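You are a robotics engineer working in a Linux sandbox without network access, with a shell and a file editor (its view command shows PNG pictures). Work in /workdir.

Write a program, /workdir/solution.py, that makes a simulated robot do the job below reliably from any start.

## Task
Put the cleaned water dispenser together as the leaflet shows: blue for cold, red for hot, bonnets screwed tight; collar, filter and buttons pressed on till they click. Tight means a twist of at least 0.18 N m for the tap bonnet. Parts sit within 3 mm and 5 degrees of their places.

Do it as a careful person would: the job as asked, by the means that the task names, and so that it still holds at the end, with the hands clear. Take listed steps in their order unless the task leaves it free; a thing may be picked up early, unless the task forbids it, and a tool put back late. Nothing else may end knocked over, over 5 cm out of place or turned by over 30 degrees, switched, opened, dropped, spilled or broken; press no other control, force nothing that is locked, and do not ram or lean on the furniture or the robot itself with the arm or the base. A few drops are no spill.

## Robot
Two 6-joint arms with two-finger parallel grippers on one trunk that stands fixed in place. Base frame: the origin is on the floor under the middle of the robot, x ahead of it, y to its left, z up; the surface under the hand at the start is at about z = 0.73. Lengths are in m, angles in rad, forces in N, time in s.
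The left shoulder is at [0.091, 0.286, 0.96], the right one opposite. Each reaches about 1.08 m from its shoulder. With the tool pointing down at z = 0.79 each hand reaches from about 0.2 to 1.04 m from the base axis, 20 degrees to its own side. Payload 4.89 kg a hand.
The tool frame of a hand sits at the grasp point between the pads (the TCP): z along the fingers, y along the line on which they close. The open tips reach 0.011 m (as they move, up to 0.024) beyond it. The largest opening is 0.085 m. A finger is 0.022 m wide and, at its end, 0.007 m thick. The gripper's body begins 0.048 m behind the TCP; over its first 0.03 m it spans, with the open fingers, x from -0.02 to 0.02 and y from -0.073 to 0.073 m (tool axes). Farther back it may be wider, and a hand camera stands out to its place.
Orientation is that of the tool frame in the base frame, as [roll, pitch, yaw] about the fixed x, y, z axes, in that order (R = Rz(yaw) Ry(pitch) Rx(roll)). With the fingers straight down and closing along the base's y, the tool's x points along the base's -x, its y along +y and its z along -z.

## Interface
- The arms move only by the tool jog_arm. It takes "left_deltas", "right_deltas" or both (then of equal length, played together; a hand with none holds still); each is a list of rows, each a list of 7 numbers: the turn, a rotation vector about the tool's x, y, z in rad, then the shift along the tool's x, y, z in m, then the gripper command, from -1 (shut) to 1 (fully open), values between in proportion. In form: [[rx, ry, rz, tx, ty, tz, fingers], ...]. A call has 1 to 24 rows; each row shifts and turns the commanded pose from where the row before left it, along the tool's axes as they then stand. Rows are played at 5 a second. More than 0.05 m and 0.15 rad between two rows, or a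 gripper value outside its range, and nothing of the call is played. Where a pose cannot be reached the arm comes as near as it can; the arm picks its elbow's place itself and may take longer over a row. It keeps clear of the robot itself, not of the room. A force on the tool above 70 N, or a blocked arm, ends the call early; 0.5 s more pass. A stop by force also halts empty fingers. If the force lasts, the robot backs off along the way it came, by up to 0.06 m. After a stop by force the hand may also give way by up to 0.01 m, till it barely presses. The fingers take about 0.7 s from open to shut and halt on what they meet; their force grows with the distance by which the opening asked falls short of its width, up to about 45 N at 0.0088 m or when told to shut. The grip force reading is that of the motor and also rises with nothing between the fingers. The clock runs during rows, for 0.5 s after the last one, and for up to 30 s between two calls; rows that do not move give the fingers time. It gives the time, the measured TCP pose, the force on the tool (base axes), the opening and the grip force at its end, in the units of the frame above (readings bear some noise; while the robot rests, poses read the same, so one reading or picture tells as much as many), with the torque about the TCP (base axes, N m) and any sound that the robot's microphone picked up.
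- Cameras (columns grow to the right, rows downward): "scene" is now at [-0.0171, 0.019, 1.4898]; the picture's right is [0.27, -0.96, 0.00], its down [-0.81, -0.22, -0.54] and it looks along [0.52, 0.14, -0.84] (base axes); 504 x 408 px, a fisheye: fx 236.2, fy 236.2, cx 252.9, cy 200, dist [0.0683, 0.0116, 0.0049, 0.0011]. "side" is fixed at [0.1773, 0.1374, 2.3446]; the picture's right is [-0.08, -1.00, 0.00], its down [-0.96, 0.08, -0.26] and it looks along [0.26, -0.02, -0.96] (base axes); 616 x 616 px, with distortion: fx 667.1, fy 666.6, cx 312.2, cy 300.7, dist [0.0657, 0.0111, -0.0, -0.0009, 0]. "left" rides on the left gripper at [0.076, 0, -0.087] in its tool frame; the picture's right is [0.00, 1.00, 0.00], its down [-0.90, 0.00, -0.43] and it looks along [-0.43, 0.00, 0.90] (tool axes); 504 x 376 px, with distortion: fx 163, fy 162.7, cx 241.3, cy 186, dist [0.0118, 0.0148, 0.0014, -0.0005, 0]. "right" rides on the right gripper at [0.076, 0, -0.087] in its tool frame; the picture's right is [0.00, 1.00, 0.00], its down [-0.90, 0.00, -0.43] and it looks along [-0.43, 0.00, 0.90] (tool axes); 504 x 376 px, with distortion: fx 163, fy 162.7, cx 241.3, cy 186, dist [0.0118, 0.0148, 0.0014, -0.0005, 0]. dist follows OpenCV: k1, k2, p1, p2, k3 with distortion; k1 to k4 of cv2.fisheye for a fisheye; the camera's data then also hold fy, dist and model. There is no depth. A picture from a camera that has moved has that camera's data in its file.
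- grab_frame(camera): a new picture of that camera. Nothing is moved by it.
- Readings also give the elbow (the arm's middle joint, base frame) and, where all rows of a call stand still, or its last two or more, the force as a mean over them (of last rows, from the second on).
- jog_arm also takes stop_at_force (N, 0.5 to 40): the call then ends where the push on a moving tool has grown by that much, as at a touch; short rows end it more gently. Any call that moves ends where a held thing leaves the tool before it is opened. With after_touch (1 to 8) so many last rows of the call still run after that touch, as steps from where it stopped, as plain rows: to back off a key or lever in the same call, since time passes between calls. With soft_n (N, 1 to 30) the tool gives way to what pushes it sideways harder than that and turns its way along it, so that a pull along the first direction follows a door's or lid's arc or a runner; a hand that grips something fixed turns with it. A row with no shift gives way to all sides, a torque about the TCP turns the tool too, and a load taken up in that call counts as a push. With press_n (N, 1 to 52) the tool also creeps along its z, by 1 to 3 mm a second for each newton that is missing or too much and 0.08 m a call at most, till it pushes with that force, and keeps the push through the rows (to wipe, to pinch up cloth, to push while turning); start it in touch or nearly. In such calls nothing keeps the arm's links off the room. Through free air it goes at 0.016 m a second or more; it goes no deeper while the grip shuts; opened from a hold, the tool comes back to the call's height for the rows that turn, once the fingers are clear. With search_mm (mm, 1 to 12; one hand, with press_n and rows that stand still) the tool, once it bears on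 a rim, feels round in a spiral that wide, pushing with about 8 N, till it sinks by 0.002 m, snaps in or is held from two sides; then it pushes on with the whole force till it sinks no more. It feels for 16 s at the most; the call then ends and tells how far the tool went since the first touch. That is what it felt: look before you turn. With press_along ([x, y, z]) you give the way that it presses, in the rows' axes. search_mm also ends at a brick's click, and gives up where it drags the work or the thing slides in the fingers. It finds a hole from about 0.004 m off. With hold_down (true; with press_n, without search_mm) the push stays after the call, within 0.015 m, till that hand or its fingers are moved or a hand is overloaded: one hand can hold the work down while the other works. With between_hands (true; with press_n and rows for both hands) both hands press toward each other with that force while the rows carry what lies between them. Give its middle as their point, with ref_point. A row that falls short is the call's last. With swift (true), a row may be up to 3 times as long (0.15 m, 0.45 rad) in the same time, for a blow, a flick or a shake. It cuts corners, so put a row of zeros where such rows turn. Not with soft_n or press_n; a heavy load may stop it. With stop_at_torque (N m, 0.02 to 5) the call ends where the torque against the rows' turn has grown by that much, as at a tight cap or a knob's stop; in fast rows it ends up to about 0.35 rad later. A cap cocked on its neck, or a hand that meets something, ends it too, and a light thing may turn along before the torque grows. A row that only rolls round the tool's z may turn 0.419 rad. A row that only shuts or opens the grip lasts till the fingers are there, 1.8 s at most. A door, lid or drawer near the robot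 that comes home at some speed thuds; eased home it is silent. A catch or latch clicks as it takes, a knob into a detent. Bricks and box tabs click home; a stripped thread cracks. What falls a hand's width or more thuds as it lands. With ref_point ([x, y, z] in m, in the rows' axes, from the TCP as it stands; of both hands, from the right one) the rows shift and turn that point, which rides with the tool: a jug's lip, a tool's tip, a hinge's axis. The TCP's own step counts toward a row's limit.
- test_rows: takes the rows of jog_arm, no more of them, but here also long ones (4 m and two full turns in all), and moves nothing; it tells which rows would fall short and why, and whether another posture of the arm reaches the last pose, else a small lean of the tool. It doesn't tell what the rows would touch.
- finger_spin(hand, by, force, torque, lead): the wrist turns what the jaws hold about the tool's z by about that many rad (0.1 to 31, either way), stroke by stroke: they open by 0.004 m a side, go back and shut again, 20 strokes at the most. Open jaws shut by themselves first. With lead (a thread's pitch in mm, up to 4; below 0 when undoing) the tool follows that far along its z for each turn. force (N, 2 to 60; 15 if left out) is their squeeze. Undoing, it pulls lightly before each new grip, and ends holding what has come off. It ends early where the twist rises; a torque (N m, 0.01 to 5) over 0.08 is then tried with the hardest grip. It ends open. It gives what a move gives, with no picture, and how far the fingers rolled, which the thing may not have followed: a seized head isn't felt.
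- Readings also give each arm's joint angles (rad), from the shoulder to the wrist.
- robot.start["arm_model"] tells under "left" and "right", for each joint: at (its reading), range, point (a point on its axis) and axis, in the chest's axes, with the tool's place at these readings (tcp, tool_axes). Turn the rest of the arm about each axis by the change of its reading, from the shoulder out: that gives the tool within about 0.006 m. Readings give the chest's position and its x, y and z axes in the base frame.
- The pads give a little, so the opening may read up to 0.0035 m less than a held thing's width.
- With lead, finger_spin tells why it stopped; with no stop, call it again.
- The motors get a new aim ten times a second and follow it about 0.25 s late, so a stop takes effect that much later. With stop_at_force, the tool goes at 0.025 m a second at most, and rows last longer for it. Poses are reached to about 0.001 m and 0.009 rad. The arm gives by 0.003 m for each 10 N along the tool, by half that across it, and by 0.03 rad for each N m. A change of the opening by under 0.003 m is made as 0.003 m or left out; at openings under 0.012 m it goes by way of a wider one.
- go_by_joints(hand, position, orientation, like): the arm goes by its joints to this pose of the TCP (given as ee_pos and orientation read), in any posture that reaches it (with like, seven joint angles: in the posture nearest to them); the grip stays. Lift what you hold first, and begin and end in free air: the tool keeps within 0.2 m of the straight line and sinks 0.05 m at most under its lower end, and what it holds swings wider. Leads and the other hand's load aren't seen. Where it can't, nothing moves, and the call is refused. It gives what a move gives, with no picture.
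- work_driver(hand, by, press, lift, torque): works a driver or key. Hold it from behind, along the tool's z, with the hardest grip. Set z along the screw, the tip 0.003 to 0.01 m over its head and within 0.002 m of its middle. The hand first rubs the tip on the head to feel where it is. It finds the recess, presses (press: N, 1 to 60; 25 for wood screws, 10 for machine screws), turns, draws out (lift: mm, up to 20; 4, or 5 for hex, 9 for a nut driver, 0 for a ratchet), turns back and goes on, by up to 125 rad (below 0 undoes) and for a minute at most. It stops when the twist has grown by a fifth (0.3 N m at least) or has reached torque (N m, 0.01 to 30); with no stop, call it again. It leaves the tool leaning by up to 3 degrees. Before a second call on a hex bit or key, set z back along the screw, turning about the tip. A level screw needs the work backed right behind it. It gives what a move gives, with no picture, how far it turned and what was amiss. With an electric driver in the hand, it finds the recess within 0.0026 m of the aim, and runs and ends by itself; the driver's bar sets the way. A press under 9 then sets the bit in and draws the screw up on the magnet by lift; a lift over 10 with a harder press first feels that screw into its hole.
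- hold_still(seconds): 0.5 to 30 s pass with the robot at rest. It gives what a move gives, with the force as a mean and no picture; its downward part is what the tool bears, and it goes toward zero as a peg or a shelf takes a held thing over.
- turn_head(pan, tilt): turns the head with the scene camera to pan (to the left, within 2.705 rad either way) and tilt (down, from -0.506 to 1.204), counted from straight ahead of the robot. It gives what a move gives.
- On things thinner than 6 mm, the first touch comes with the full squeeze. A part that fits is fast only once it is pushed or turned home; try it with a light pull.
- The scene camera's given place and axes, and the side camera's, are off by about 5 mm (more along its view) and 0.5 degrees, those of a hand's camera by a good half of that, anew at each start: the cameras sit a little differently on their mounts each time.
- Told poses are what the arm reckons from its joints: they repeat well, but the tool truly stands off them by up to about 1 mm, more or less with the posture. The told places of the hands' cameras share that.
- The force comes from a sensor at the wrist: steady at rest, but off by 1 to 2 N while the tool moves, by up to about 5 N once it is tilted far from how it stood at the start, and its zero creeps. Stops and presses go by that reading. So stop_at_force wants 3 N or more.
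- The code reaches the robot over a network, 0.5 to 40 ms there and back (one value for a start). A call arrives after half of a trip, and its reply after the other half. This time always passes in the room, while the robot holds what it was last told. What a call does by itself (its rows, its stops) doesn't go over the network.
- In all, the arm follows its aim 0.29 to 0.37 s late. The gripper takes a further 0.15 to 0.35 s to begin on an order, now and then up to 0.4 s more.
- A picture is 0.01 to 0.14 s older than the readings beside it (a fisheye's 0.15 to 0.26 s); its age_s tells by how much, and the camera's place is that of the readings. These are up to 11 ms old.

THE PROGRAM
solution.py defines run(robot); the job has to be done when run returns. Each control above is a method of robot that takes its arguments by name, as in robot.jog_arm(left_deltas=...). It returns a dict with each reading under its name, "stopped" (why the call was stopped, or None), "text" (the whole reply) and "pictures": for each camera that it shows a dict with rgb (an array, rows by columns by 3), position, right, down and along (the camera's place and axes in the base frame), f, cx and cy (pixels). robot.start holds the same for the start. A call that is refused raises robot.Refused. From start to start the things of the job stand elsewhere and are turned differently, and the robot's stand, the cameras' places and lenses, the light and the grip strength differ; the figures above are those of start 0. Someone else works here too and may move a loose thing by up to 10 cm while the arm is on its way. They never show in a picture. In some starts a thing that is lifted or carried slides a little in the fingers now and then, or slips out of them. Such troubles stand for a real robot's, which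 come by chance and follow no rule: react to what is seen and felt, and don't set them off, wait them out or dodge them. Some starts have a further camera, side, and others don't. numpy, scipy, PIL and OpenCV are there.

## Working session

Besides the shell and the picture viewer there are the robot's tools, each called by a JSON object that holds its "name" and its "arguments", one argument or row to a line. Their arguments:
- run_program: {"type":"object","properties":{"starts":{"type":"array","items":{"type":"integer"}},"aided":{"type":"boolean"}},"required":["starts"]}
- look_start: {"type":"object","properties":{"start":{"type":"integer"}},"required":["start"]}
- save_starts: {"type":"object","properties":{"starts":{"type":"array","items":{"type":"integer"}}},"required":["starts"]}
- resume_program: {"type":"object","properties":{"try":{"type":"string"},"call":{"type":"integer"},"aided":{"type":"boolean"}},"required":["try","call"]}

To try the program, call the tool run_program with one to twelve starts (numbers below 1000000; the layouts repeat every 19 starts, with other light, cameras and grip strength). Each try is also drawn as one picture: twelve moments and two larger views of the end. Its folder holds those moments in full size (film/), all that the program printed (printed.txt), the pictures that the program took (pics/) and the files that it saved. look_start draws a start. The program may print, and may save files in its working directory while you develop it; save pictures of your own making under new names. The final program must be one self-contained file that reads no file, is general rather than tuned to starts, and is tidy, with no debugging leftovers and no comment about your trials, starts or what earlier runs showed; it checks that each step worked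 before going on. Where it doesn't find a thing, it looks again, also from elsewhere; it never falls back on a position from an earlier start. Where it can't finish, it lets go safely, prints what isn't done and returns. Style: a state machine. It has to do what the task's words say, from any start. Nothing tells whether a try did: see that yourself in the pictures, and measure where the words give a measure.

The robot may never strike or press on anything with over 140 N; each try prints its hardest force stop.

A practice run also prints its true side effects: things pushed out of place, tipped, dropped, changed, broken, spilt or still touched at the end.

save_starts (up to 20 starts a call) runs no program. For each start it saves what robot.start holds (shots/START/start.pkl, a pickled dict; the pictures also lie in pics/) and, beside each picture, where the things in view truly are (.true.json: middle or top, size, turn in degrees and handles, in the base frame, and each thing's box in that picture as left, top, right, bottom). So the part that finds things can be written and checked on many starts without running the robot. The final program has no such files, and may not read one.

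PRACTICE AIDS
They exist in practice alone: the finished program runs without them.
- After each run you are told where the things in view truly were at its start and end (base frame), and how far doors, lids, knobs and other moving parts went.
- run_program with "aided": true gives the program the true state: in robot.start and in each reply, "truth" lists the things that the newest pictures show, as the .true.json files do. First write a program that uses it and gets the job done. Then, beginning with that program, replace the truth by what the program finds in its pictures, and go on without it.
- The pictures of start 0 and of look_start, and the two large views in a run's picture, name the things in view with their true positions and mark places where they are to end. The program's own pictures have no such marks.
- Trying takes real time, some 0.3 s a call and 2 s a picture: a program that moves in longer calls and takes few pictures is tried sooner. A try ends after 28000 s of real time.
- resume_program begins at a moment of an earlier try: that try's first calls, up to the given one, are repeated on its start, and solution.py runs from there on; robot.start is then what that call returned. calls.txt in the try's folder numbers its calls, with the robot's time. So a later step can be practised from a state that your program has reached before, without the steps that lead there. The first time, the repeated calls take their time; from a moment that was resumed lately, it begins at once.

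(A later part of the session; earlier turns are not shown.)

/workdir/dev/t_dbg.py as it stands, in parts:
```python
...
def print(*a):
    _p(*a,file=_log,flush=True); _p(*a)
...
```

View /tmp/s255.png

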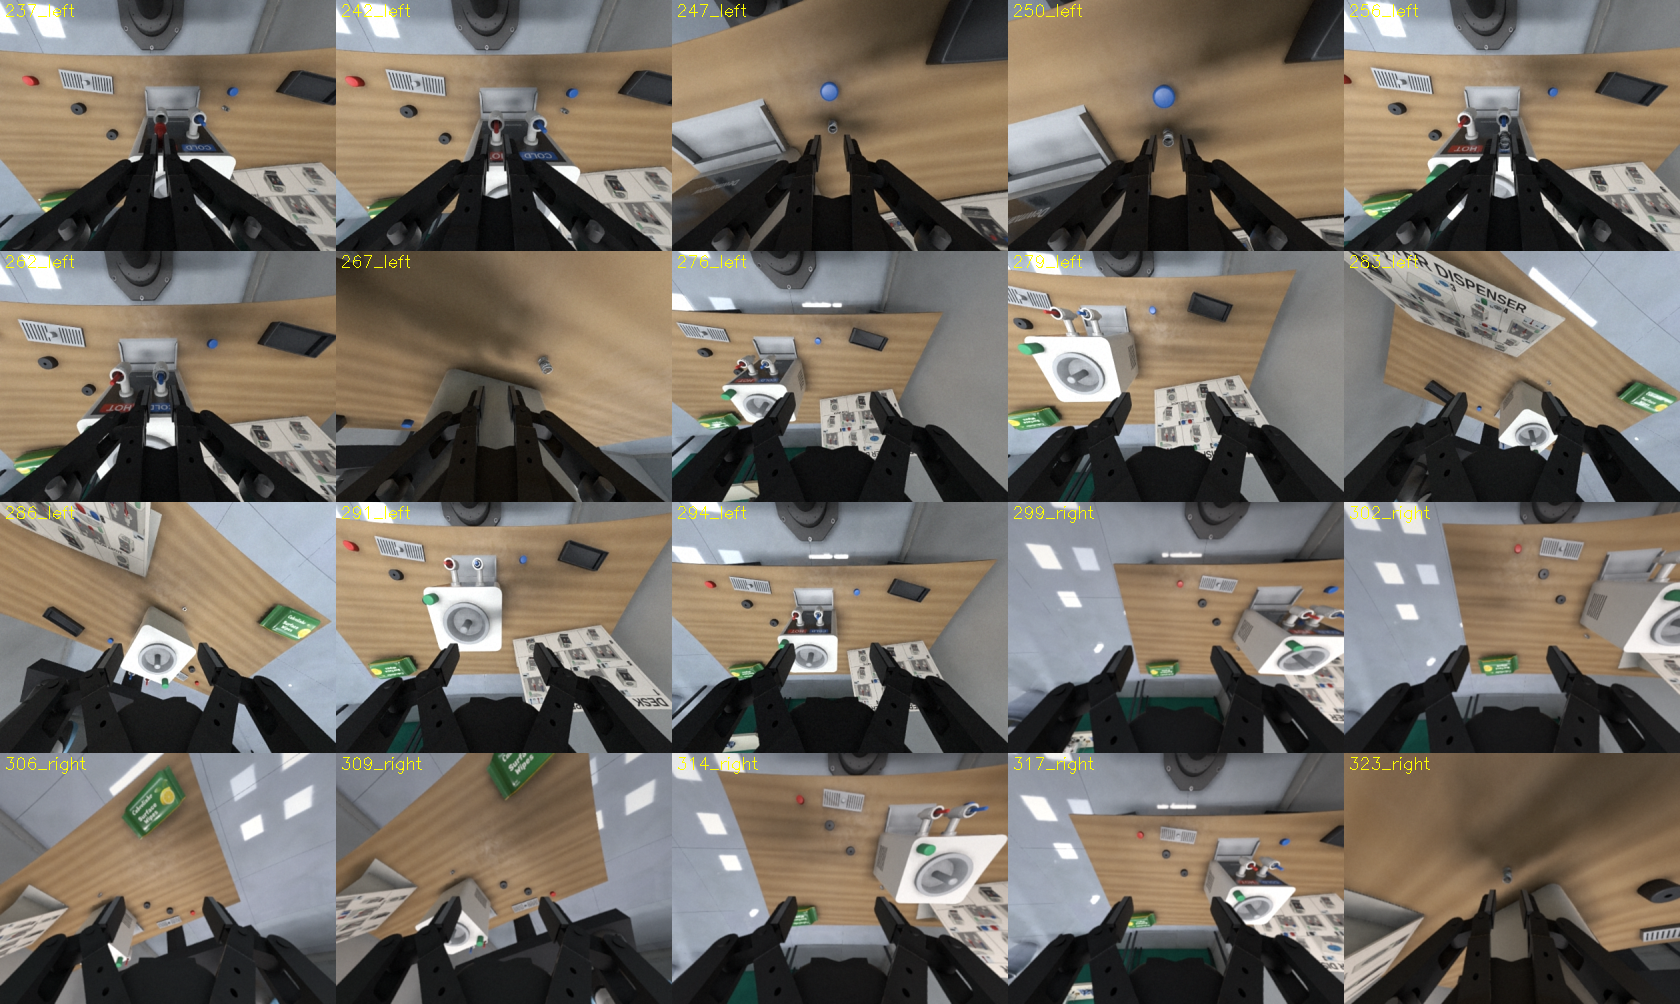

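View /tmp/s252.png

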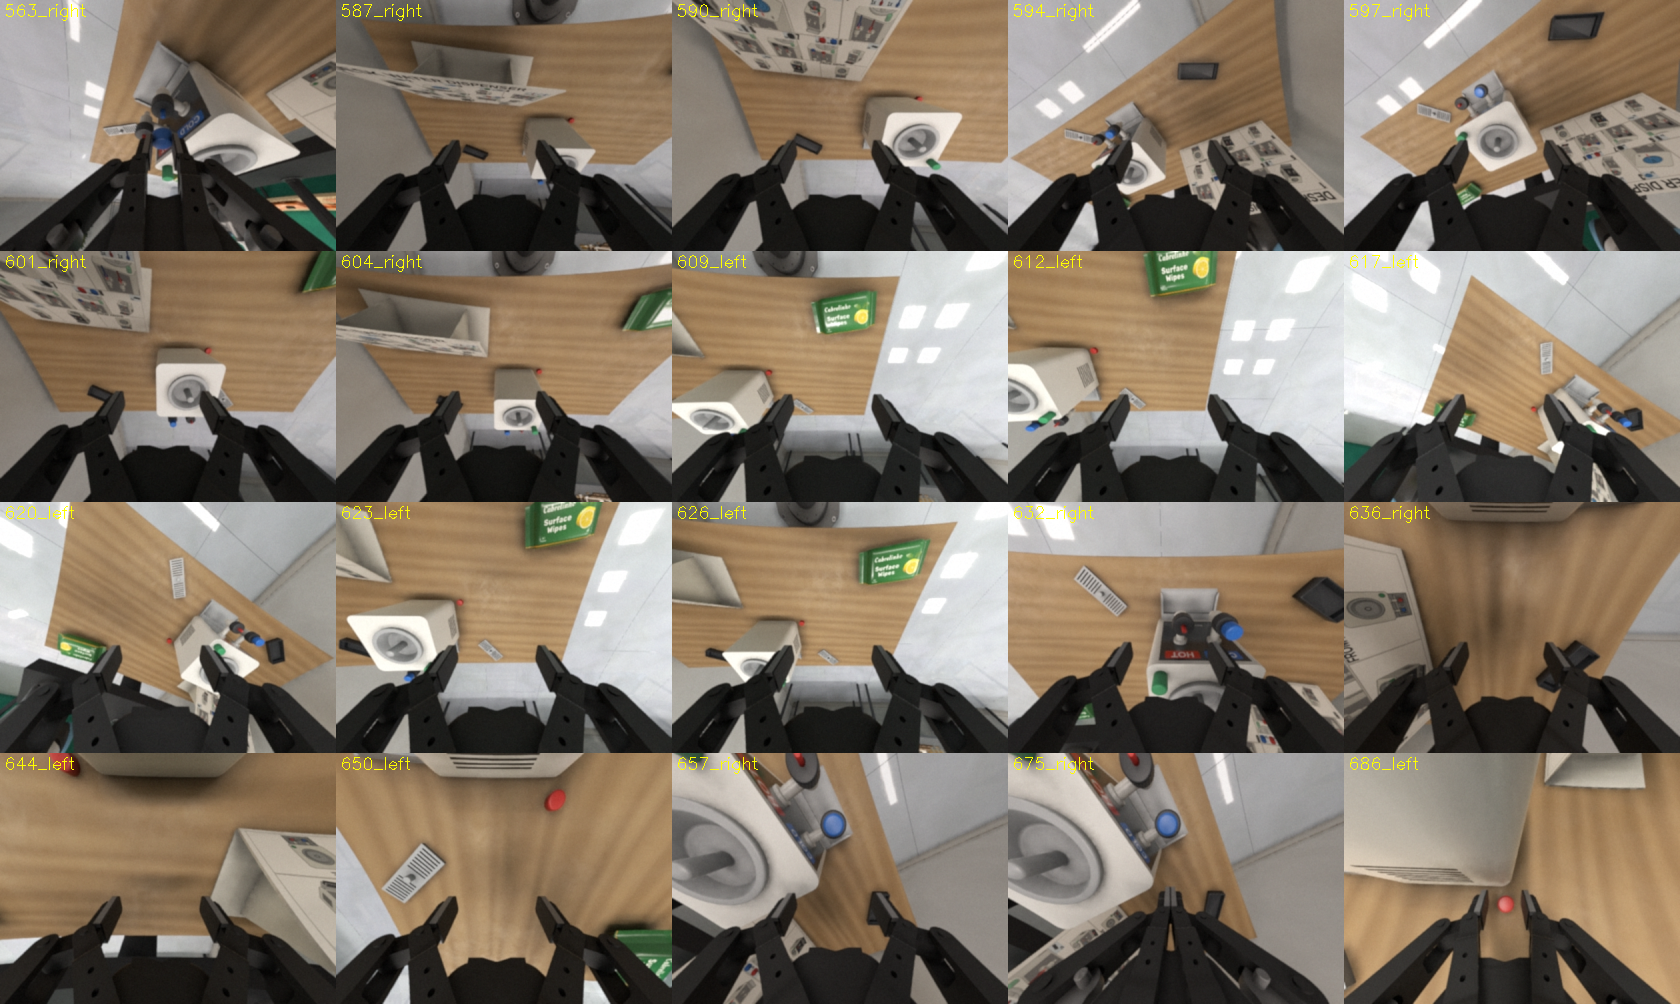

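```bash
cd /workdir && python - <<'E'
import os,cv2,numpy as np
ims=[]
for f in ['331_right','338_right','347_right','352_right']:
    im=cv2.imread(f'runs/056_start255/pics/{f}.png')[60:300,110:380]
    im=cv2.resize(im,None,fx=1.6,fy=1.6,interpolation=cv2.INTER_CUBIC); cv2.putText(im,f,(4,16),0,.55,(0,255,255),1); ims.append(im)
cv2.imwrite('/tmp/a.png',np.hstack(ims))
E
sed -n '/^class Assembly/,$p' solution.py | sed -n 1,150p; sed -n 1,3p runs/056_start252/calls.txt >/dev/null; awk '$1>=505 && $1<=530' runs/056_start252/calls.txt | tr '\n' ';'; echo; awk '$1>=578 && $1<=600' runs/056_start252/calls.txt | tr '\n' ';'
```

```text
class Assembly:
    """The state machine. A state is a method that does its work and returns the next state.

    survey -> calibrate -> search -> choose -> inspect -> grasp -> carry -> align -> insert
           -> rest, press or screw -> check -> advance -> choose ... -> finish
    The pan goes align -> lodge -> check. Pan and grille go nudge -> check till they sit.
    A part that must change hands, or be stood up, goes carry -> set_down -> choose.
    A part that cannot be taken where it lies goes choose -> shove -> recover.
    A pan that has fallen on its side goes choose -> tip_back -> recover.
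    Any trouble leads to recover, and from there to survey, or at last to give_up.
    A part that has been left at its seat goes choose -> resume -> press, screw or check.
    One that is neither there nor on the table goes search_dispenser -> choose.
    """

    def __init__(self, robot):
        self.link = Link(robot)
        self.hands = {side: Hand(self.link, side) for side in PARKING}
        self.world = World(TABLE, Clutter(TABLE))
        self.planner = Planner(self.world, {side: hand.model for side, hand in self.hands.items()}, PARKING)
        self.sight = Sight(self.world)
        self.hand, self.views, self.calibrated = self.hands["left"], [], False
        self.part = self.plan = self.route = self.held = self.retreat = None
        self.troubles = self.carries = self.nudged = self.turned = self.quiet = 0
        self.bound_for_seat, self.near_end = False, 1

    def run(self):
        state = self.survey
        while state:
            try:
                state = state()
            except MISHAPS as trouble:
                print(f"{self.step.label}: {trouble}")
                self.held = None if isinstance(trouble, Slip) else self.held
                self.troubles += 1
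                state = self.recover if self.troubles <= MOST_TROUBLES else self.give_up

    @property
    def step(self):
        return STEPS[min(len(self.world.fitted), len(STEPS) - 1)]

    @property
    def carried(self):
        """The held part, where it is now."""
        return Part(self.part.kind, self.part.colour, self.hand.frame @ self.held)

    # Getting about and looking

    def way(self, hand, goal):
        load = part_spheres(self.part.kind, self.held) if self.held and hand is self.hand else None
        self.planner.resting = {side: other.pose for side, other in self.hands.items()}
        way = self.planner.route(hand.side, hand.pose, goal, hand.width, load, self.part if load is not None else None)
        self.planner.resting = dict(PARKING)
        return way if way and hand.can_follow(way) else None

    def go(self, hand, goal):
        """Takes the hand to the goal if there is a free way, and tells whether there was."""
        way = self.way(hand, goal)
        if way:
            self.retreat = None
            hand.move(way)
        return bool(way)

    def travel(self, hand, goal):
        if not self.go(hand, goal):
            raise Trouble(f"no free way for the {hand.side} hand")

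    def take_turn(self, side):
        """Parks the other hand, so that this one has room."""
        for hand in self.hands.values():
            if hand.side != side and span(hand.pose, PARKING[hand.side]) > 0.02:
                self.hand = hand
                self.travel(hand, PARKING[hand.side])
        self.hand = self.hands.get(side, self.hand)

    def bring_fingertips(self, side, pose):
        """Shuts this hand and lowers it to the pose, and tells whether it got there."""
        self.take_turn(side)
        self.hand.shut()
        if not self.go(self.hand, raised(pose, 0.02)):
            return False
        self.retreat = self.hand.pose
        if self.hand.feel(pose[:3] - self.retreat[:3]) and self.hand.pose[2] > pose[2] + 0.01:
            self.hand.move([self.retreat], 0.01)
            return False
        return True

    def look(self):
        hand = self.hand
        return View(hand.picture(), hand.frame, hand.width, self.sight.mounts[hand.side], self.sight.woods[hand.side])

    def look_from(self, viewpoints):
        """A list with the view from the first of the viewpoints that can be reached."""
        for side, pose in viewpoints[:5]:
            self.take_turn(side)
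            if self.go(self.hand, pose):
                return [self.look()]
        return []

    # States that find out how things stand

    def survey(self):
        sight = self.sight
        self.views = [view for side in sorted(self.hands, key=lambda side: side != self.hand.side)
                      for pose in survey_poses(side, self.troubles) for view in self.look_from([(side, pose)])]
        if not self.calibrated:
            sight.find_wood(self.views)
        if not (self.calibrated and sight.follow_dispenser(self.views)):
            sight.find_dispenser(self.views)
            if not (sight.follow_dispenser if self.calibrated else sight.calibrate)(self.views):
                raise Trouble("the dispenser is not in sight")
        sight.find_clutter(self.views)
        return self.search if self.calibrated else self.calibrate

    def calibrate(self):
        """Each camera looks at the dispenser from three sides, which tells how it sits on its hand."""
        marks = self.world.dispenser.outer([(TAP_X, y, TAP_TOP + .005) for y in (COLD_Y, HOT_Y)]
                                           + [(x, y, BODY.z1 + .005) for x in (-.07, .09) for y in (-.09, .09)])
        for side in sorted(self.hands, key=lambda side: side != self.hand.side):
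            for yaw in (-2.0, 0.0, 2.0):
                self.views += self.look_from(self.planner.viewpoints(marks, [side], yaw + np.array([-0.4, 0, 0.4])))
        self.calibrated = self.sight.calibrate(self.views)
        if not self.calibrated:
            raise Trouble("the pictures of the dispenser do not agree")
        return self.search

    def search(self):
        """Looks into what the dispenser has hidden, and finds the parts; if one is missing, it looks all round it."""
        world, sight = self.world, self.sight
        for _ in range(3):
            hidden = sight.unseen(self.views)
            if len(hidden) >= 4:
                self.views += self.look_from(self.planner.viewpoints(hidden, self.hands))
        world.loose = []
        sight.find_parts(self.views, world.missing(), world.table)
        if world.missing():
            strip = np.mgrid[.12:.21:.04, -.12:.13:.06, .01:.02].reshape(3, -1).T
            for quarter in range(4):
                points = world.dispenser.outer(strip @ turn_z(quarter * PI / 2))
                self.views += self.look_from(self.planner.viewpoints(points, self.hands))
            sight.find_parts(self.views, world.missing(), world.table)
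        sight.find_clutter(self.views)
        return self.choose

    def search_dispenser(self):
        """A small part that has slipped may lie on the dispenser's top or on its ledge."""
        world, sight, wanted = self.world, self.sight, (self.step.kind, self.step.colour)
        for face, facing in ((TOP, UP), (LEDGE, (0.7, 0, 0.7))) if self.step.kind.radius < 0.02 else ():
            rim, level = world.dispenser.outer(face.corners[32:]) + 0.01 * UP, world.table + face.z1
            facing = world.dispenser.axes @ facing
            views = [view for corner in np.split(rim, 4)
505 1127.8 s jog_arm;506 1129.9 s jog_arm;507 1129.9 s test_rows;508 1134.4 s jog_arm;509 1134.4 s grab_frame;510 1136.9 s jog_arm;511 1139.6 s jog_arm;512 1141.1 s jog_arm;513 1142.8 s jog_arm;514 1144.5 s jog_arm;515 1146.6 s jog_arm;516 1148.7 s jog_arm;517 1150.6 s jog_arm;518 1152.3 s jog_arm;519 1154.0 s jog_arm;520 1155.7 s jog_arm;521 1157.4 s jog_arm;522 1159.1 s jog_arm;523 1160.1 s jog_arm;524 1161.8 s jog_arm;525 1161.9 s test_rows;526 1167.4 s jog_arm;527 1170.7 s jog_arm;528 1172.4 s jog_arm;529 1174.5 s jog_arm;530 1174.5 s test_rows;
578 1252.4 s jog_arm;579 1258.0 s jog_arm;580 1258.0 s grab_frame;581 1258.5 s test_rows;582 1264.0 s jog_arm;583 1267.3 s jog_arm;584 1267.3 s test_rows;585 1272.8 s jog_arm;586 1278.3 s jog_arm;587 1279.6 s jog_arm;588 1279.6 s grab_frame;589 1280.3 s test_rows;590 1285.8 s jog_arm;591 1291.3 s jog_arm;592 1292.6 s jog_arm;593 1292.6 s grab_frame;594 1294.1 s test_rows;595 1299.6 s jog_arm;596 1303.7 s jog_arm;597 1303.8 s test_rows;598 1309.3 s jog_arm;599 1311.4 s jog_arm;600 1311.4 s grab_frame;
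```

View /tmp/a.png

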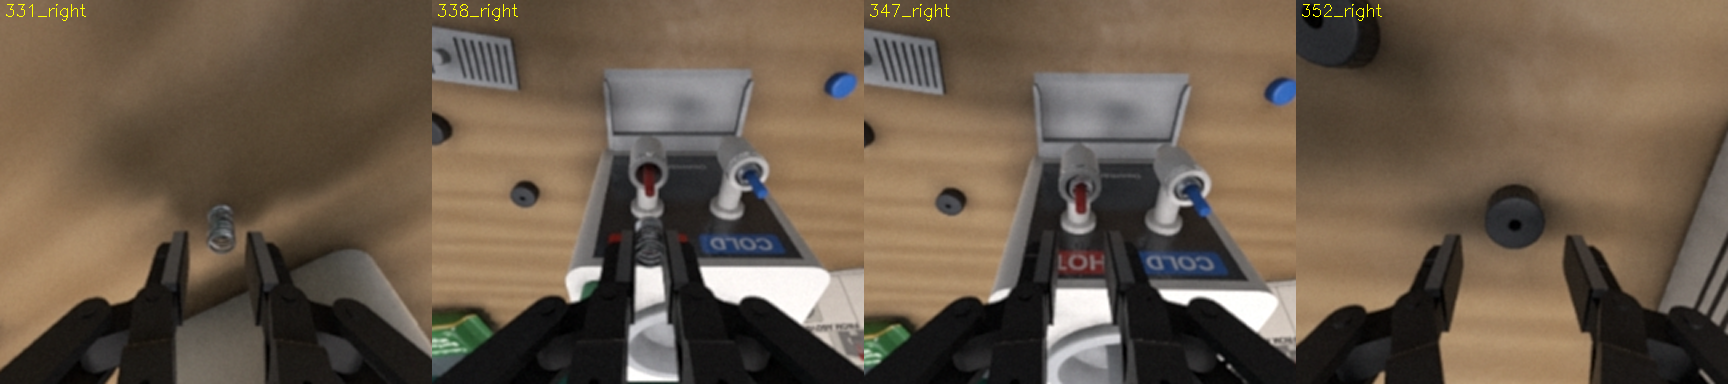

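```bash
cd /workdir && sed -n 1930,1990p solution.py; echo ......; sed -n 2044,2215p solution.py
```

```text
        self.held = None
        if spot.tilt:
            hand.play(hand.shift(-0.04 * hand.frame.axes[:, 2]))
        hand.rise(HOVER)
        return self.choose

    # States that fit the part

    def let_go(self, height):
        self.hand.open(leaving_width(self.plan.grasp))
        self.held, self.part.frame = None, self.world.seat(self.step)
        self.hand.rise(height)

    def align(self):
        step, hand = self.step, self.hand
        self.retreat = hand.pose
        if not (step.kind.oblong or self.sight.follow_dispenser([self.look()], self.carried)):
            raise Trouble("the dispenser is no longer where it was")
        place = self.world.release(step)
        self.near_end = np.sign(place.inner(hand.frame.origin)[1])
        place.origin += place.axes[:, 1] * self.near_end * GRILLE_SHORT * (step.kind is GRILLE)
        pose = self.plan.place.copy()
        pose[3] += wrap(2 * (place.yaw - (tool_frame(pose) @ self.held).yaw)) / 2 * step.kind.oblong
        pose[:3] = place.origin + standoff(step) * UP - tool_axes(pose) @ self.held.origin
        hand.settle(pose)
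        self.check_grip()
        return self.lodge if step.kind is PAN else self.insert

    def height_left(self):
        return self.carried.frame.origin[2] - self.world.release(self.step).origin[2]

    def lower(self):
        """Lowers the held part till it meets something, and tells whether it is down.

        If it seems to meet something above the highest rim, it must stick out further than when it was taken.
        """
        step = self.step
        beyond = 0.0 if step.kind in (SPRING, GRILLE) else 0.008 if step.fastening == "press" else 0.002
        self.hand.feel(-(self.height_left() + beyond) * UP, stride=0.002)
        if self.carried.frame.origin[2] > self.world.table + step.meet + 0.002 and not step.kind.oblong:
            raise Trouble("it has slid in the fingers")
        return self.height_left() < 0.002

    def feel_round(self):
        """Searches for the way down from each rim that the part meets, and tells whether it gets down.

        The baffle is not pressed on the tank's rim, which would tip it in the fingers.
        """
        for _ in range(3):
            height = self.height_left()
            if self.step.kind is BAFFLE and height > 0.025:
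                break
            self.hand.press(8, search_mm=3)
            if self.lower():
                return True
            if self.height_left() > height - 0.002:
                break
        return False

    def insert(self):
        """Lowers the part onto its seat; where it does not get down, it tries again a little aside."""
......
            if resists:
                for row in rows:
                    hand.play([row] + hand.still(1))
                    if self.twist(axis) - idle > (FIRM if firm else TIGHT):
                        break
            elif self.turned < PI:
                stopped = hand.press(4, rows + hand.still(1), stop_at_torque=0.15)
            else:
                stopped = hand.play(rows + hand.still(1), stop_at_torque=0.15)
            twist, push, end = self.twist(axis) - idle, hand.reading("force"), hand.pose[3]
            self.turned += start - end
            hand.open(leaving_width(grasp))
            if firm and twist > FIRM and start - end < 0.4:
                if self.turned < 4 * PI:
                    raise Trouble("the bonnet jams before it is down")
                hand.rise(0.04)
                return self.check
            resists, firm = stopped or twist > 0.1, twist > FIRM
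            axis[:2] += 0.00008 * ((first_push + push) / 2 - hand.reading("force"))[:2]
            axis[2] = self.world.release(self.step).origin[2]
            hand.move(list(holding_poses(axis, np.linspace(end, start, 6), grasp)))
            idle = self.twist(axis)
            hand.shut()
        raise Trouble("the bonnet does not get tight")

    def twist(self, axis):
        """The torque on the tool about the upright line through `axis`."""
        hand = self.hand
        return (hand.reading("wrist_torque") + np.cross(hand.frame.origin - axis, hand.reading("force")))[2]

    def lodge(self):
        """The pan has a millimetre of room between its rails, so its near end dips in first and feels for the rail."""
        hand, step, place = self.hand, self.step, self.world.release(self.step)
        outward = place.axes[:, 1] * self.near_end
        end = hand.frame.inner(self.carried.frame.origin + 0.075 * outward + 0.006 * UP)
        hand.move([leaned(hand.pose, PAN_DIP, hand.frame.outer(end)) - np.r_[0.007 * outward, 0, 0]], 0.004)
        hand.feel((self.world.table + step.meet - hand.frame.outer(end)[2]) * UP, stride=0.002)
        if not hand.feel(0.02 * outward, stride=0.001):
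            raise Trouble("it does not find the rail")
        hand.move([leaned(hand.pose, -PAN_DIP, hand.frame.outer(end)) - np.r_[0.0007 * outward, 0, 0]], 0.003)
        hand.feel((0.001 - self.height_left()) * UP, force=8, stride=0.002)
        if self.height_left() > 0.007:
            raise Trouble("it does not go down between the rails")
        hand.feel(-(step.short[0] + 0.005) * place.axes[:, 0], force=PAN_PUSH, stride=0.0006)
        hand.feel(PAN_PLAY * (place.axes[:, 0] - outward))
        self.let_go(0.03)
        return self.check

    def push(self, way, beyond, trims=TRIMS, force=4):
        """Pushes pan or grille toward its seat with shut fingers, just above the rim behind which it has to drop."""
        step, seat, plate = self.step, self.world.seat(self.step), self.step.kind.solids[0]
        lead = 0.008 + GRILLE_SHORT * (way[1] == self.near_end)
        outward, travel = seat.axes @ way, np.dot(way, step.short) + lead + beyond
        edge, breadth = np.array([plate.dx, plate.dy])[::1 if way[0] else -1] + plate.radius
        contact = seat.outer((step.short[0], 0, step.meet + 0.003 - step.seat[2]) + (edge + lead) * np.array(way))
        for self.world.clutter.trim in trims:
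            for side, pose in self.planner.nudges(contact, outward, travel, 0.3 * breadth, self.part)[:4]:
                if self.bring_fingertips(side, pose):
                    self.hand.feel(-travel * outward, force, stride=0.001)
                    self.hand.move([pose, self.retreat], 0.01)
                    return
        self.world.clutter.trim = 0.0

    def nudge(self):
        """Pushes the part lengthwise, so that it drops in at the back, then to the middle, and then from the front."""
        beyond = NUDGES[self.nudged]
        self.nudged += 1
        self.push((0, self.near_end, 0), beyond)
        self.push((0, -self.near_end, 0), beyond - NUDGES[0], TRIMS[:2])
        if self.step.kind is PAN:
            self.push((1, 0, 0), NUDGES[-1], force=PAN_PUSH)
        else:
            self.push((1, 0, 0), beyond + 0.001)
        return self.check

    def seen_on_seat(self):
        """Goes to look whether the part is on its seat, and from elsewhere if need be."""
        step, seat = self.step, self.world.seat(self.step)
        facing = seat.axes @ ((0.5, 0, 0.87) if step.kind.oblong else UP)
        viewpoints = self.planner.viewpoints(seat.outer(step.kind.solids[0 if step.kind.oblong else -1].corners[32:]),
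                                             self.hands, facing=facing)
        for first in (0, 3, 6):
            for view in self.look_from(viewpoints[first:]):
                self.sight.follow_dispenser([view])
                if self.sight.seated(view, step, slack=0.0025 * (self.nudged > 0)):
                    return True
        return False

    def check(self):
        """The next step begins only when the part has been seen on its seat."""
        step = self.step
        under_hand = step.kind in (BAFFLE, COLLAR, FILTER, VALVE, SPRING)
        if under_hand and self.sight.seated(self.look(), step) or self.seen_on_seat():
            return self.advance
        if step.kind.oblong and self.nudged < len(NUDGES):
            return self.nudge
        raise Trouble("it is not seen on its seat")

    def advance(self):
        self.world.loose.remove(self.part)
        self.world.fitted.append(self.step)
        self.troubles, self.carries, self.bound_for_seat = 0, 0, False
        return self.choose

    def finish(self):
        self.take_turn(None)
        print("The dispenser is put together.")

    # States after trouble

    def recover(self):
        """Gets clear, puts back on the table what is still in the hand, and looks at everything afresh."""
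        hand = self.hand
        if not self.held and hand.fingers == -1 and hand.width > 0.001:
            hand.open(min(hand.width + 0.012, FULL_OPENING))
        retreat, self.retreat = self.retreat, None
        if retreat is not None:
            hand.feel((retreat[2] - hand.pose[2]) / 2 * UP, force=8)
            hand.move([retreat], 0.01)
        if self.held:
            tilt = round(np.degrees(self.part.frame.tilt))
            for self.plan in self.planner.moves(self.part, [self.plan[:4]], tilt):
                if self.go(hand, self.destination()):
                    self.set_down()
                    break
        if self.held or not self.go(hand, PARKING[hand.side]):
            hand.feel(-0.01 * hand.frame.axes[:, 2], force=8)
            raise Trouble(f"the {hand.side} hand is hemmed in")
        self.take_turn(hand.side)
        for hand in self.hands.values():
            hand.open(FULL_OPENING)
        return self.survey

    def resume(self):
        """The part was on its way to its seat and is not on the table, so the step goes on at the seat."""
        step, plan = self.step, self.plan
        if not (step.kind.oblong or self.seen_on_seat()):
            return self.search_dispenser
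        self.part = Part(step.kind, step.colour, self.world.seat(step))
        self.world.loose.append(self.part)
        self.nudged = min(self.nudged, 1)
        if step.fastening == "rest":
            return self.check
        self.part.frame = self.world.release(step)
        self.take_turn(plan.side)
        self.hand.open(leaving_width(plan.grasp))
        place = holding_poses(self.part.frame.origin, plan.place[3] - plan.grasp.yaw, plan.grasp)
        self.travel(self.hand, raised(place, standoff(step)))
        self.retreat = self.hand.pose
        if self.hand.feel(-standoff(step) * UP):
            raise Trouble("the fingers met something")
        self.hand.shut()
        self.check_grip()
        self.held = self.hand.frame.inverse() @ self.part.frame
        return getattr(self, step.fastening)

    def give_up(self):
        """Gets clear. What cannot be put back on the table is lowered till it rests on something, and let go."""
        with contextlib.suppress(*MISHAPS):
            self.recover()
        try:
            if self.held:
                self.hand.feel((self.world.table - self.carried.frame.origin[2]) * UP)
                self.let_go(0.0)
            self.take_turn(None)
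        except MISHAPS as trouble:
            print(trouble)
        print("Not done:", ", ".join(step.label for step in STEPS[len(self.world.fitted):]))


def run(robot):
    Assembly(robot).run()
```

```bash
cd /workdir && grep -n "quiet" solution.py; grep -n -E "^(TIGHT|FIRM)|TIGHT, FIRM|FIRM, TIGHT" solution.py; awk '$1>=600 && $1<=625' runs/056_start252/calls.txt | tr '\n' ';'; echo; python - <<'E'
import numpy as np
# end truth of run 056: baffle, collar, filter, cold/hot valve, bonnets, buttons, pan, grille (x, y in mm)
R={247:dict(baf=(612,99),col=(611,100),fil=(540,26),v=[(463,132),(464,62)],bo=[(464,132),(465,62)],bu=[(463,132),(464,62)],pan=(465,96),gr=(466,97)),
248:dict(baf=(618,50),col=(617,50),fil=(545,-23),v=[(469,84),(470,13)],bo=[(470,84),(470,14)],bu=[(469,84),(470,13)],pan=(470,48),gr=(471,47)),
249:dict(baf=(517,0),col=(517,0),fil=(445,-73),v=[(370,34),(369,-36)],bo=[(369,34),(370,-36)],bu=[(370,34),(369,-36)],pan=(369,-1),gr=(368,-2)),
250:dict(baf=(732,-49),col=(733,-50),fil=(805,22),v=[(880,-84),(879,-15)],bo=[(880,-84),(880,-14)],bu=[(880,-84),(879,-15)],pan=(879,-49),gr=(880,-48)),
251:dict(baf=(790,104),col=(789,104),fil=(861,176),v=[(936,69),(936,140)],bo=[(936,70),(936,140)],bu=[(936,69),(936,140)],pan=(936,104),gr=(935,103)),
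252:dict(baf=(684,-100),col=(684,-99),fil=(757,-28),v=[(831,-135),(831,-65)],bo=[(831,-135),(831,-65)],bu=[(831,-135),(831,-65)],pan=(830,-101),gr=(830,-100)),
253:dict(baf=(618,-100),col=(617,-100),fil=(545,-172),v=[(470,-65),(470,-136)],bo=[(470,-65),(470,-135)],bu=[(470,-65),(470,-136)],pan=(470,-100),gr=(469,-101)),
254:dict(baf=(617,-1),col=(617,0),fil=(545,-72),v=[(469,35),(470,-35)],bo=[(470,35),(470,-35)],bu=[(469,35),(470,-35)],pan=(470,0),gr=(471,-1)),
255:dict(baf=(615,100),col=(615,100),fil=(543,28),v=[(467,135),(468,65)],bo=[(468,135),(468,65)],bu=[(467,135),(468,65)],pan=(469,100),gr=(469,99)),
256:dict(baf=(617,101),col=(617,100),fil=(545,28),v=[(470,136),(470,65)],bo=[(470,136),(470,66)],bu=[(470,136),(470,65)],pan=(470,101),gr=(470,102)),
257:dict(baf=(567,-49),col=(567,-50),fil=(495,-121),v=[(420,-15),(420,-84)],bo=[(420,-14),(420,-84)],bu=[(420,-15),(420,-84)],pan=(420,-49),gr=(421,-48)),
258:dict(baf=(716,100),col=(717,100),fil=(645,28),v=[(569,135),(569,66)],bo=[(570,135),(570,65)],bu=[(569,135),(569,66)],pan=(570,100),gr=(571,101))}
for s,r in R.items():
    mid=np.mean(r['bo'],0); n=np.linalg.norm
    print(s,'pan %.1f grille %.1f baffle-collar %.1f valve %.1f button %.1f'%(n(r['pan']-mid),n(r['gr']-mid),n(np.subtract(r['baf'],r['col'])),n(np.subtract(r['v'],r['bo']),axis=1).max(),n(np.subtract(r['bu'],r['bo']),axis=1).max()))
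E
python - <<'E'
import cv2,numpy as np,glob,os
ims=[]
for s in range(247,259):
    im=cv2.imread(f'/workdir/runs/056_start{s}/film.png')
    fs=sorted(glob.glob(f'/workdir/runs/056_start{s}/film/*'))
    if s==247: print([os.path.basename(f) for f in fs])
E
```

```text
1672:        self.troubles = self.carries = self.nudged = self.turned = self.quiet = 0
1917:        self.quiet, self.nudged, self.turned = len(self.link.sounds), 0, 0.0
2027:        return any("snap" in sound or "click" in sound for sound in self.link.sounds[self.quiet:])
1622:TIGHT, FIRM = 0.33, 0.25  # the twist that a bonnet is given, and the least that it must show
600 1311.4 s grab_frame;601 1313.2 s jog_arm;602 1313.2 s test_rows;603 1318.8 s jog_arm;604 1323.1 s jog_arm;605 1325.0 s jog_arm;606 1326.7 s jog_arm;607 1328.0 s jog_arm;608 1329.7 s jog_arm;609 1331.2 s jog_arm;610 1333.3 s jog_arm;611 1335.4 s jog_arm;612 1337.3 s jog_arm;613 1339.0 s jog_arm;614 1340.9 s jog_arm;615 1341.3 s test_rows;616 1346.8 s jog_arm;617 1350.5 s jog_arm;618 1350.5 s grab_frame;619 1351.4 s test_rows;620 1356.9 s jog_arm;621 1359.0 s jog_arm;622 1360.9 s jog_arm;623 1361.0 s test_rows;624 1366.5 s jog_arm;625 1372.0 s jog_arm;
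247 pan 1.1 grille 1.5 baffle-collar 1.4 valve 1.0 button 1.0
248 pan 1.0 grille 2.2 baffle-collar 1.0 valve 1.0 button 1.0
249 pan 0.5 grille 1.8 baffle-collar 0.0 valve 1.0 button 1.0
250 pan 1.0 grille 1.0 baffle-collar 1.4 valve 1.4 button 1.4
251 pan 1.0 grille 2.2 baffle-collar 1.0 valve 1.0 button 1.0
252 pan 1.4 grille 1.0 baffle-collar 1.0 valve 0.0 button 0.0
253 pan 0.0 grille 1.4 baffle-collar 1.0 valve 1.0 button 1.0
254 pan 0.0 grille 1.4 baffle-collar 1.0 valve 1.0 button 1.0
255 pan 1.0 grille 1.4 baffle-collar 0.0 valve 1.0 button 1.0
256 pan 0.0 grille 1.0 baffle-collar 1.0 valve 1.0 button 1.0
257 pan 0.0 grille 1.4 baffle-collar 1.0 valve 1.0 button 1.0
258 pan 0.0 grille 1.4 baffle-collar 1.0 valve 1.4 button 1.4
['00_0s.png', '01_48s.png', '02_91s.png', '03_164s.png', '04_230s.png', '05_328s.png', '06_461s.png', '07_636s.png', '08_829s.png', '09_1024s.png', '10_1198s.png', '11_1384s.png']
```

```bash
cd /workdir && python - <<'E'
import cv2,numpy as np,glob,json
D={247:(.464,.097),248:(.47,.049),249:(.37,0),250:(.88,-.049),251:(.936,.105),252:(.831,-.1),253:(.47,-.1),254:(.47,0),255:(.468,.1),256:(.47,.1),257:(.42,-.049),258:(.57,.1)}
ims=[]
for s,(x,y) in D.items():
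    f=sorted(glob.glob(f'runs/056_start{s}/film/*'))[-1]
    im=cv2.imread(f); h,w=im.shape[:2]
    hsv=cv2.cvtColor(im,cv2.COLOR_BGR2HSV)
    k=w/504
    c=im[int(h*.22):int(h*.72),int(w*.25):int(w*.8)]
    c=cv2.resize(c,(480,352),interpolation=cv2.INTER_CUBIC); cv2.putText(c,str(s),(4,18),0,.7,(0,255,255),2); ims.append(c)
print(im.shape)
cv2.imwrite('/tmp/e.png',np.vstack([np.hstack(ims[i:i+4]) for i in range(0,12,4)]))
E
```

```text
(400, 640, 3)
```

View /tmp/e.png

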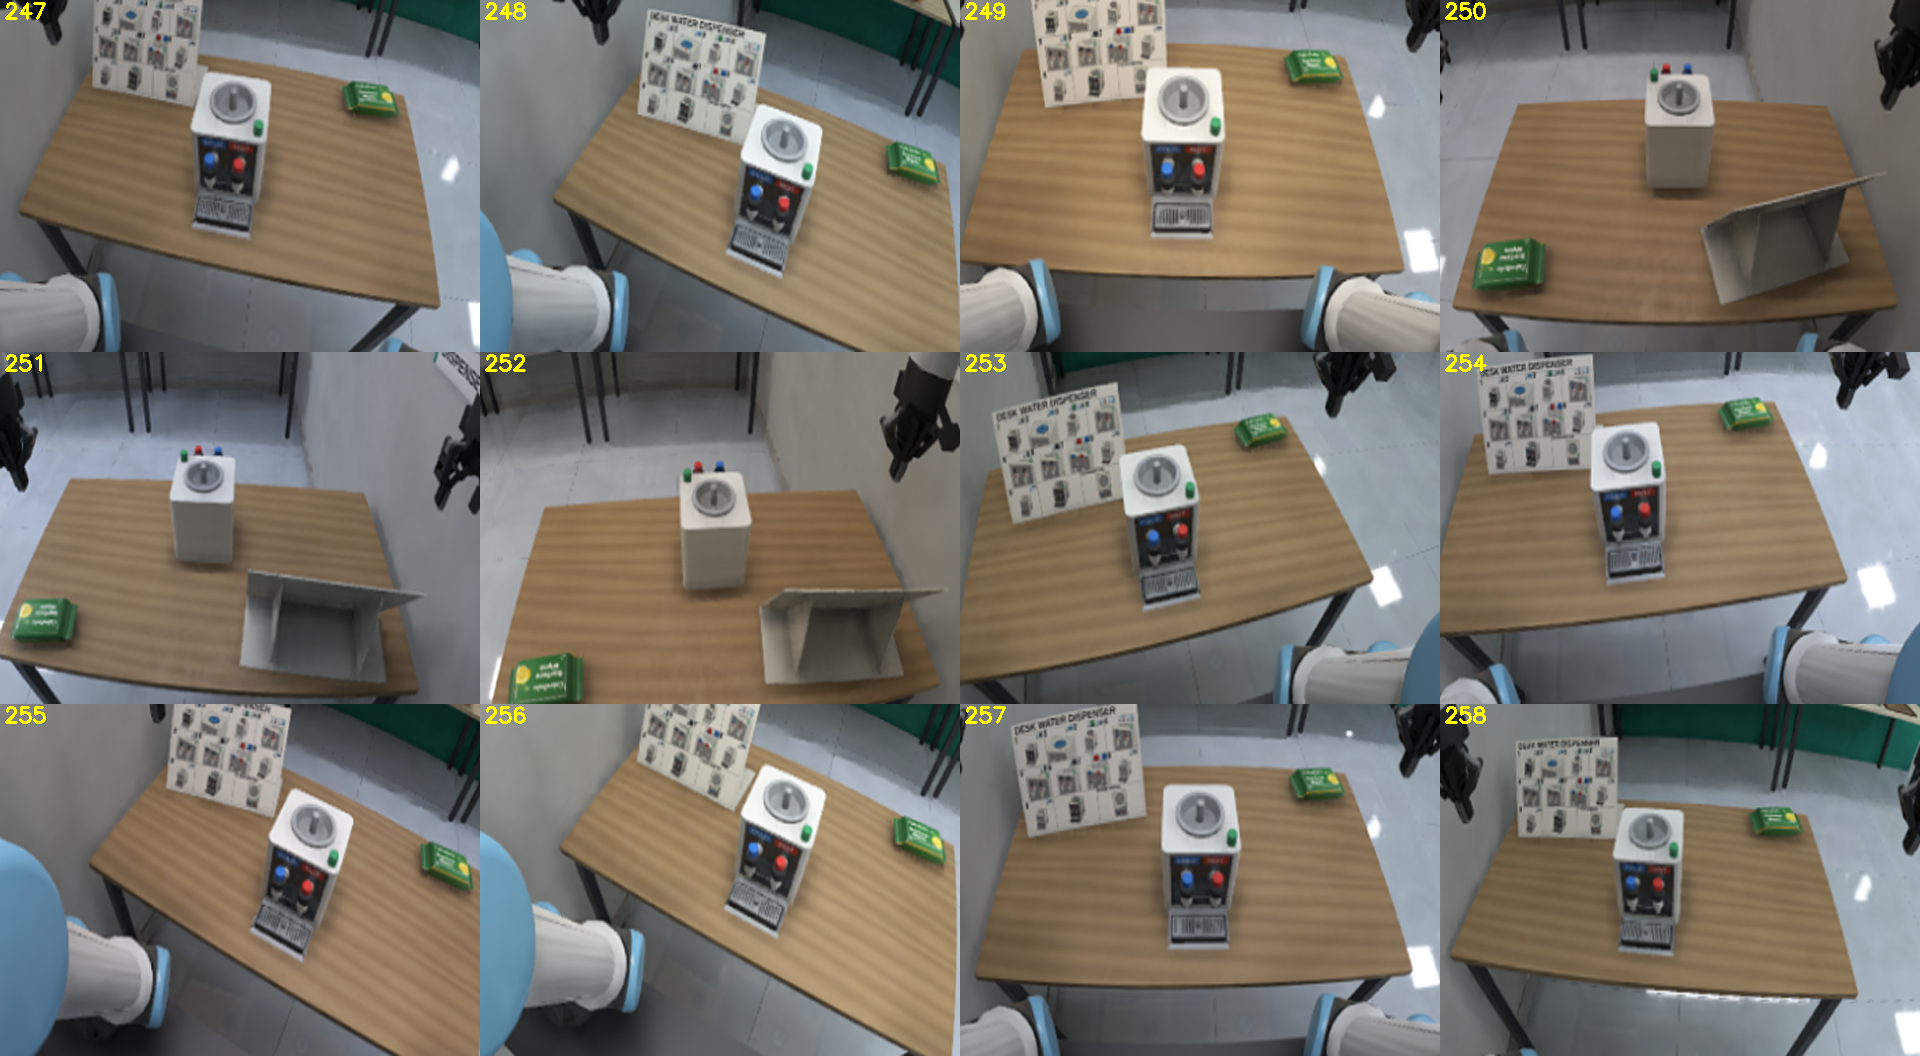

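```bash
cd /workdir && rm -rf runs/056_*/pics runs/054_*/pics runs/055_*/pics; du -sh .; cmp solution.py bak/final_v6.py && echo same
```

```text
652M	.
same
```

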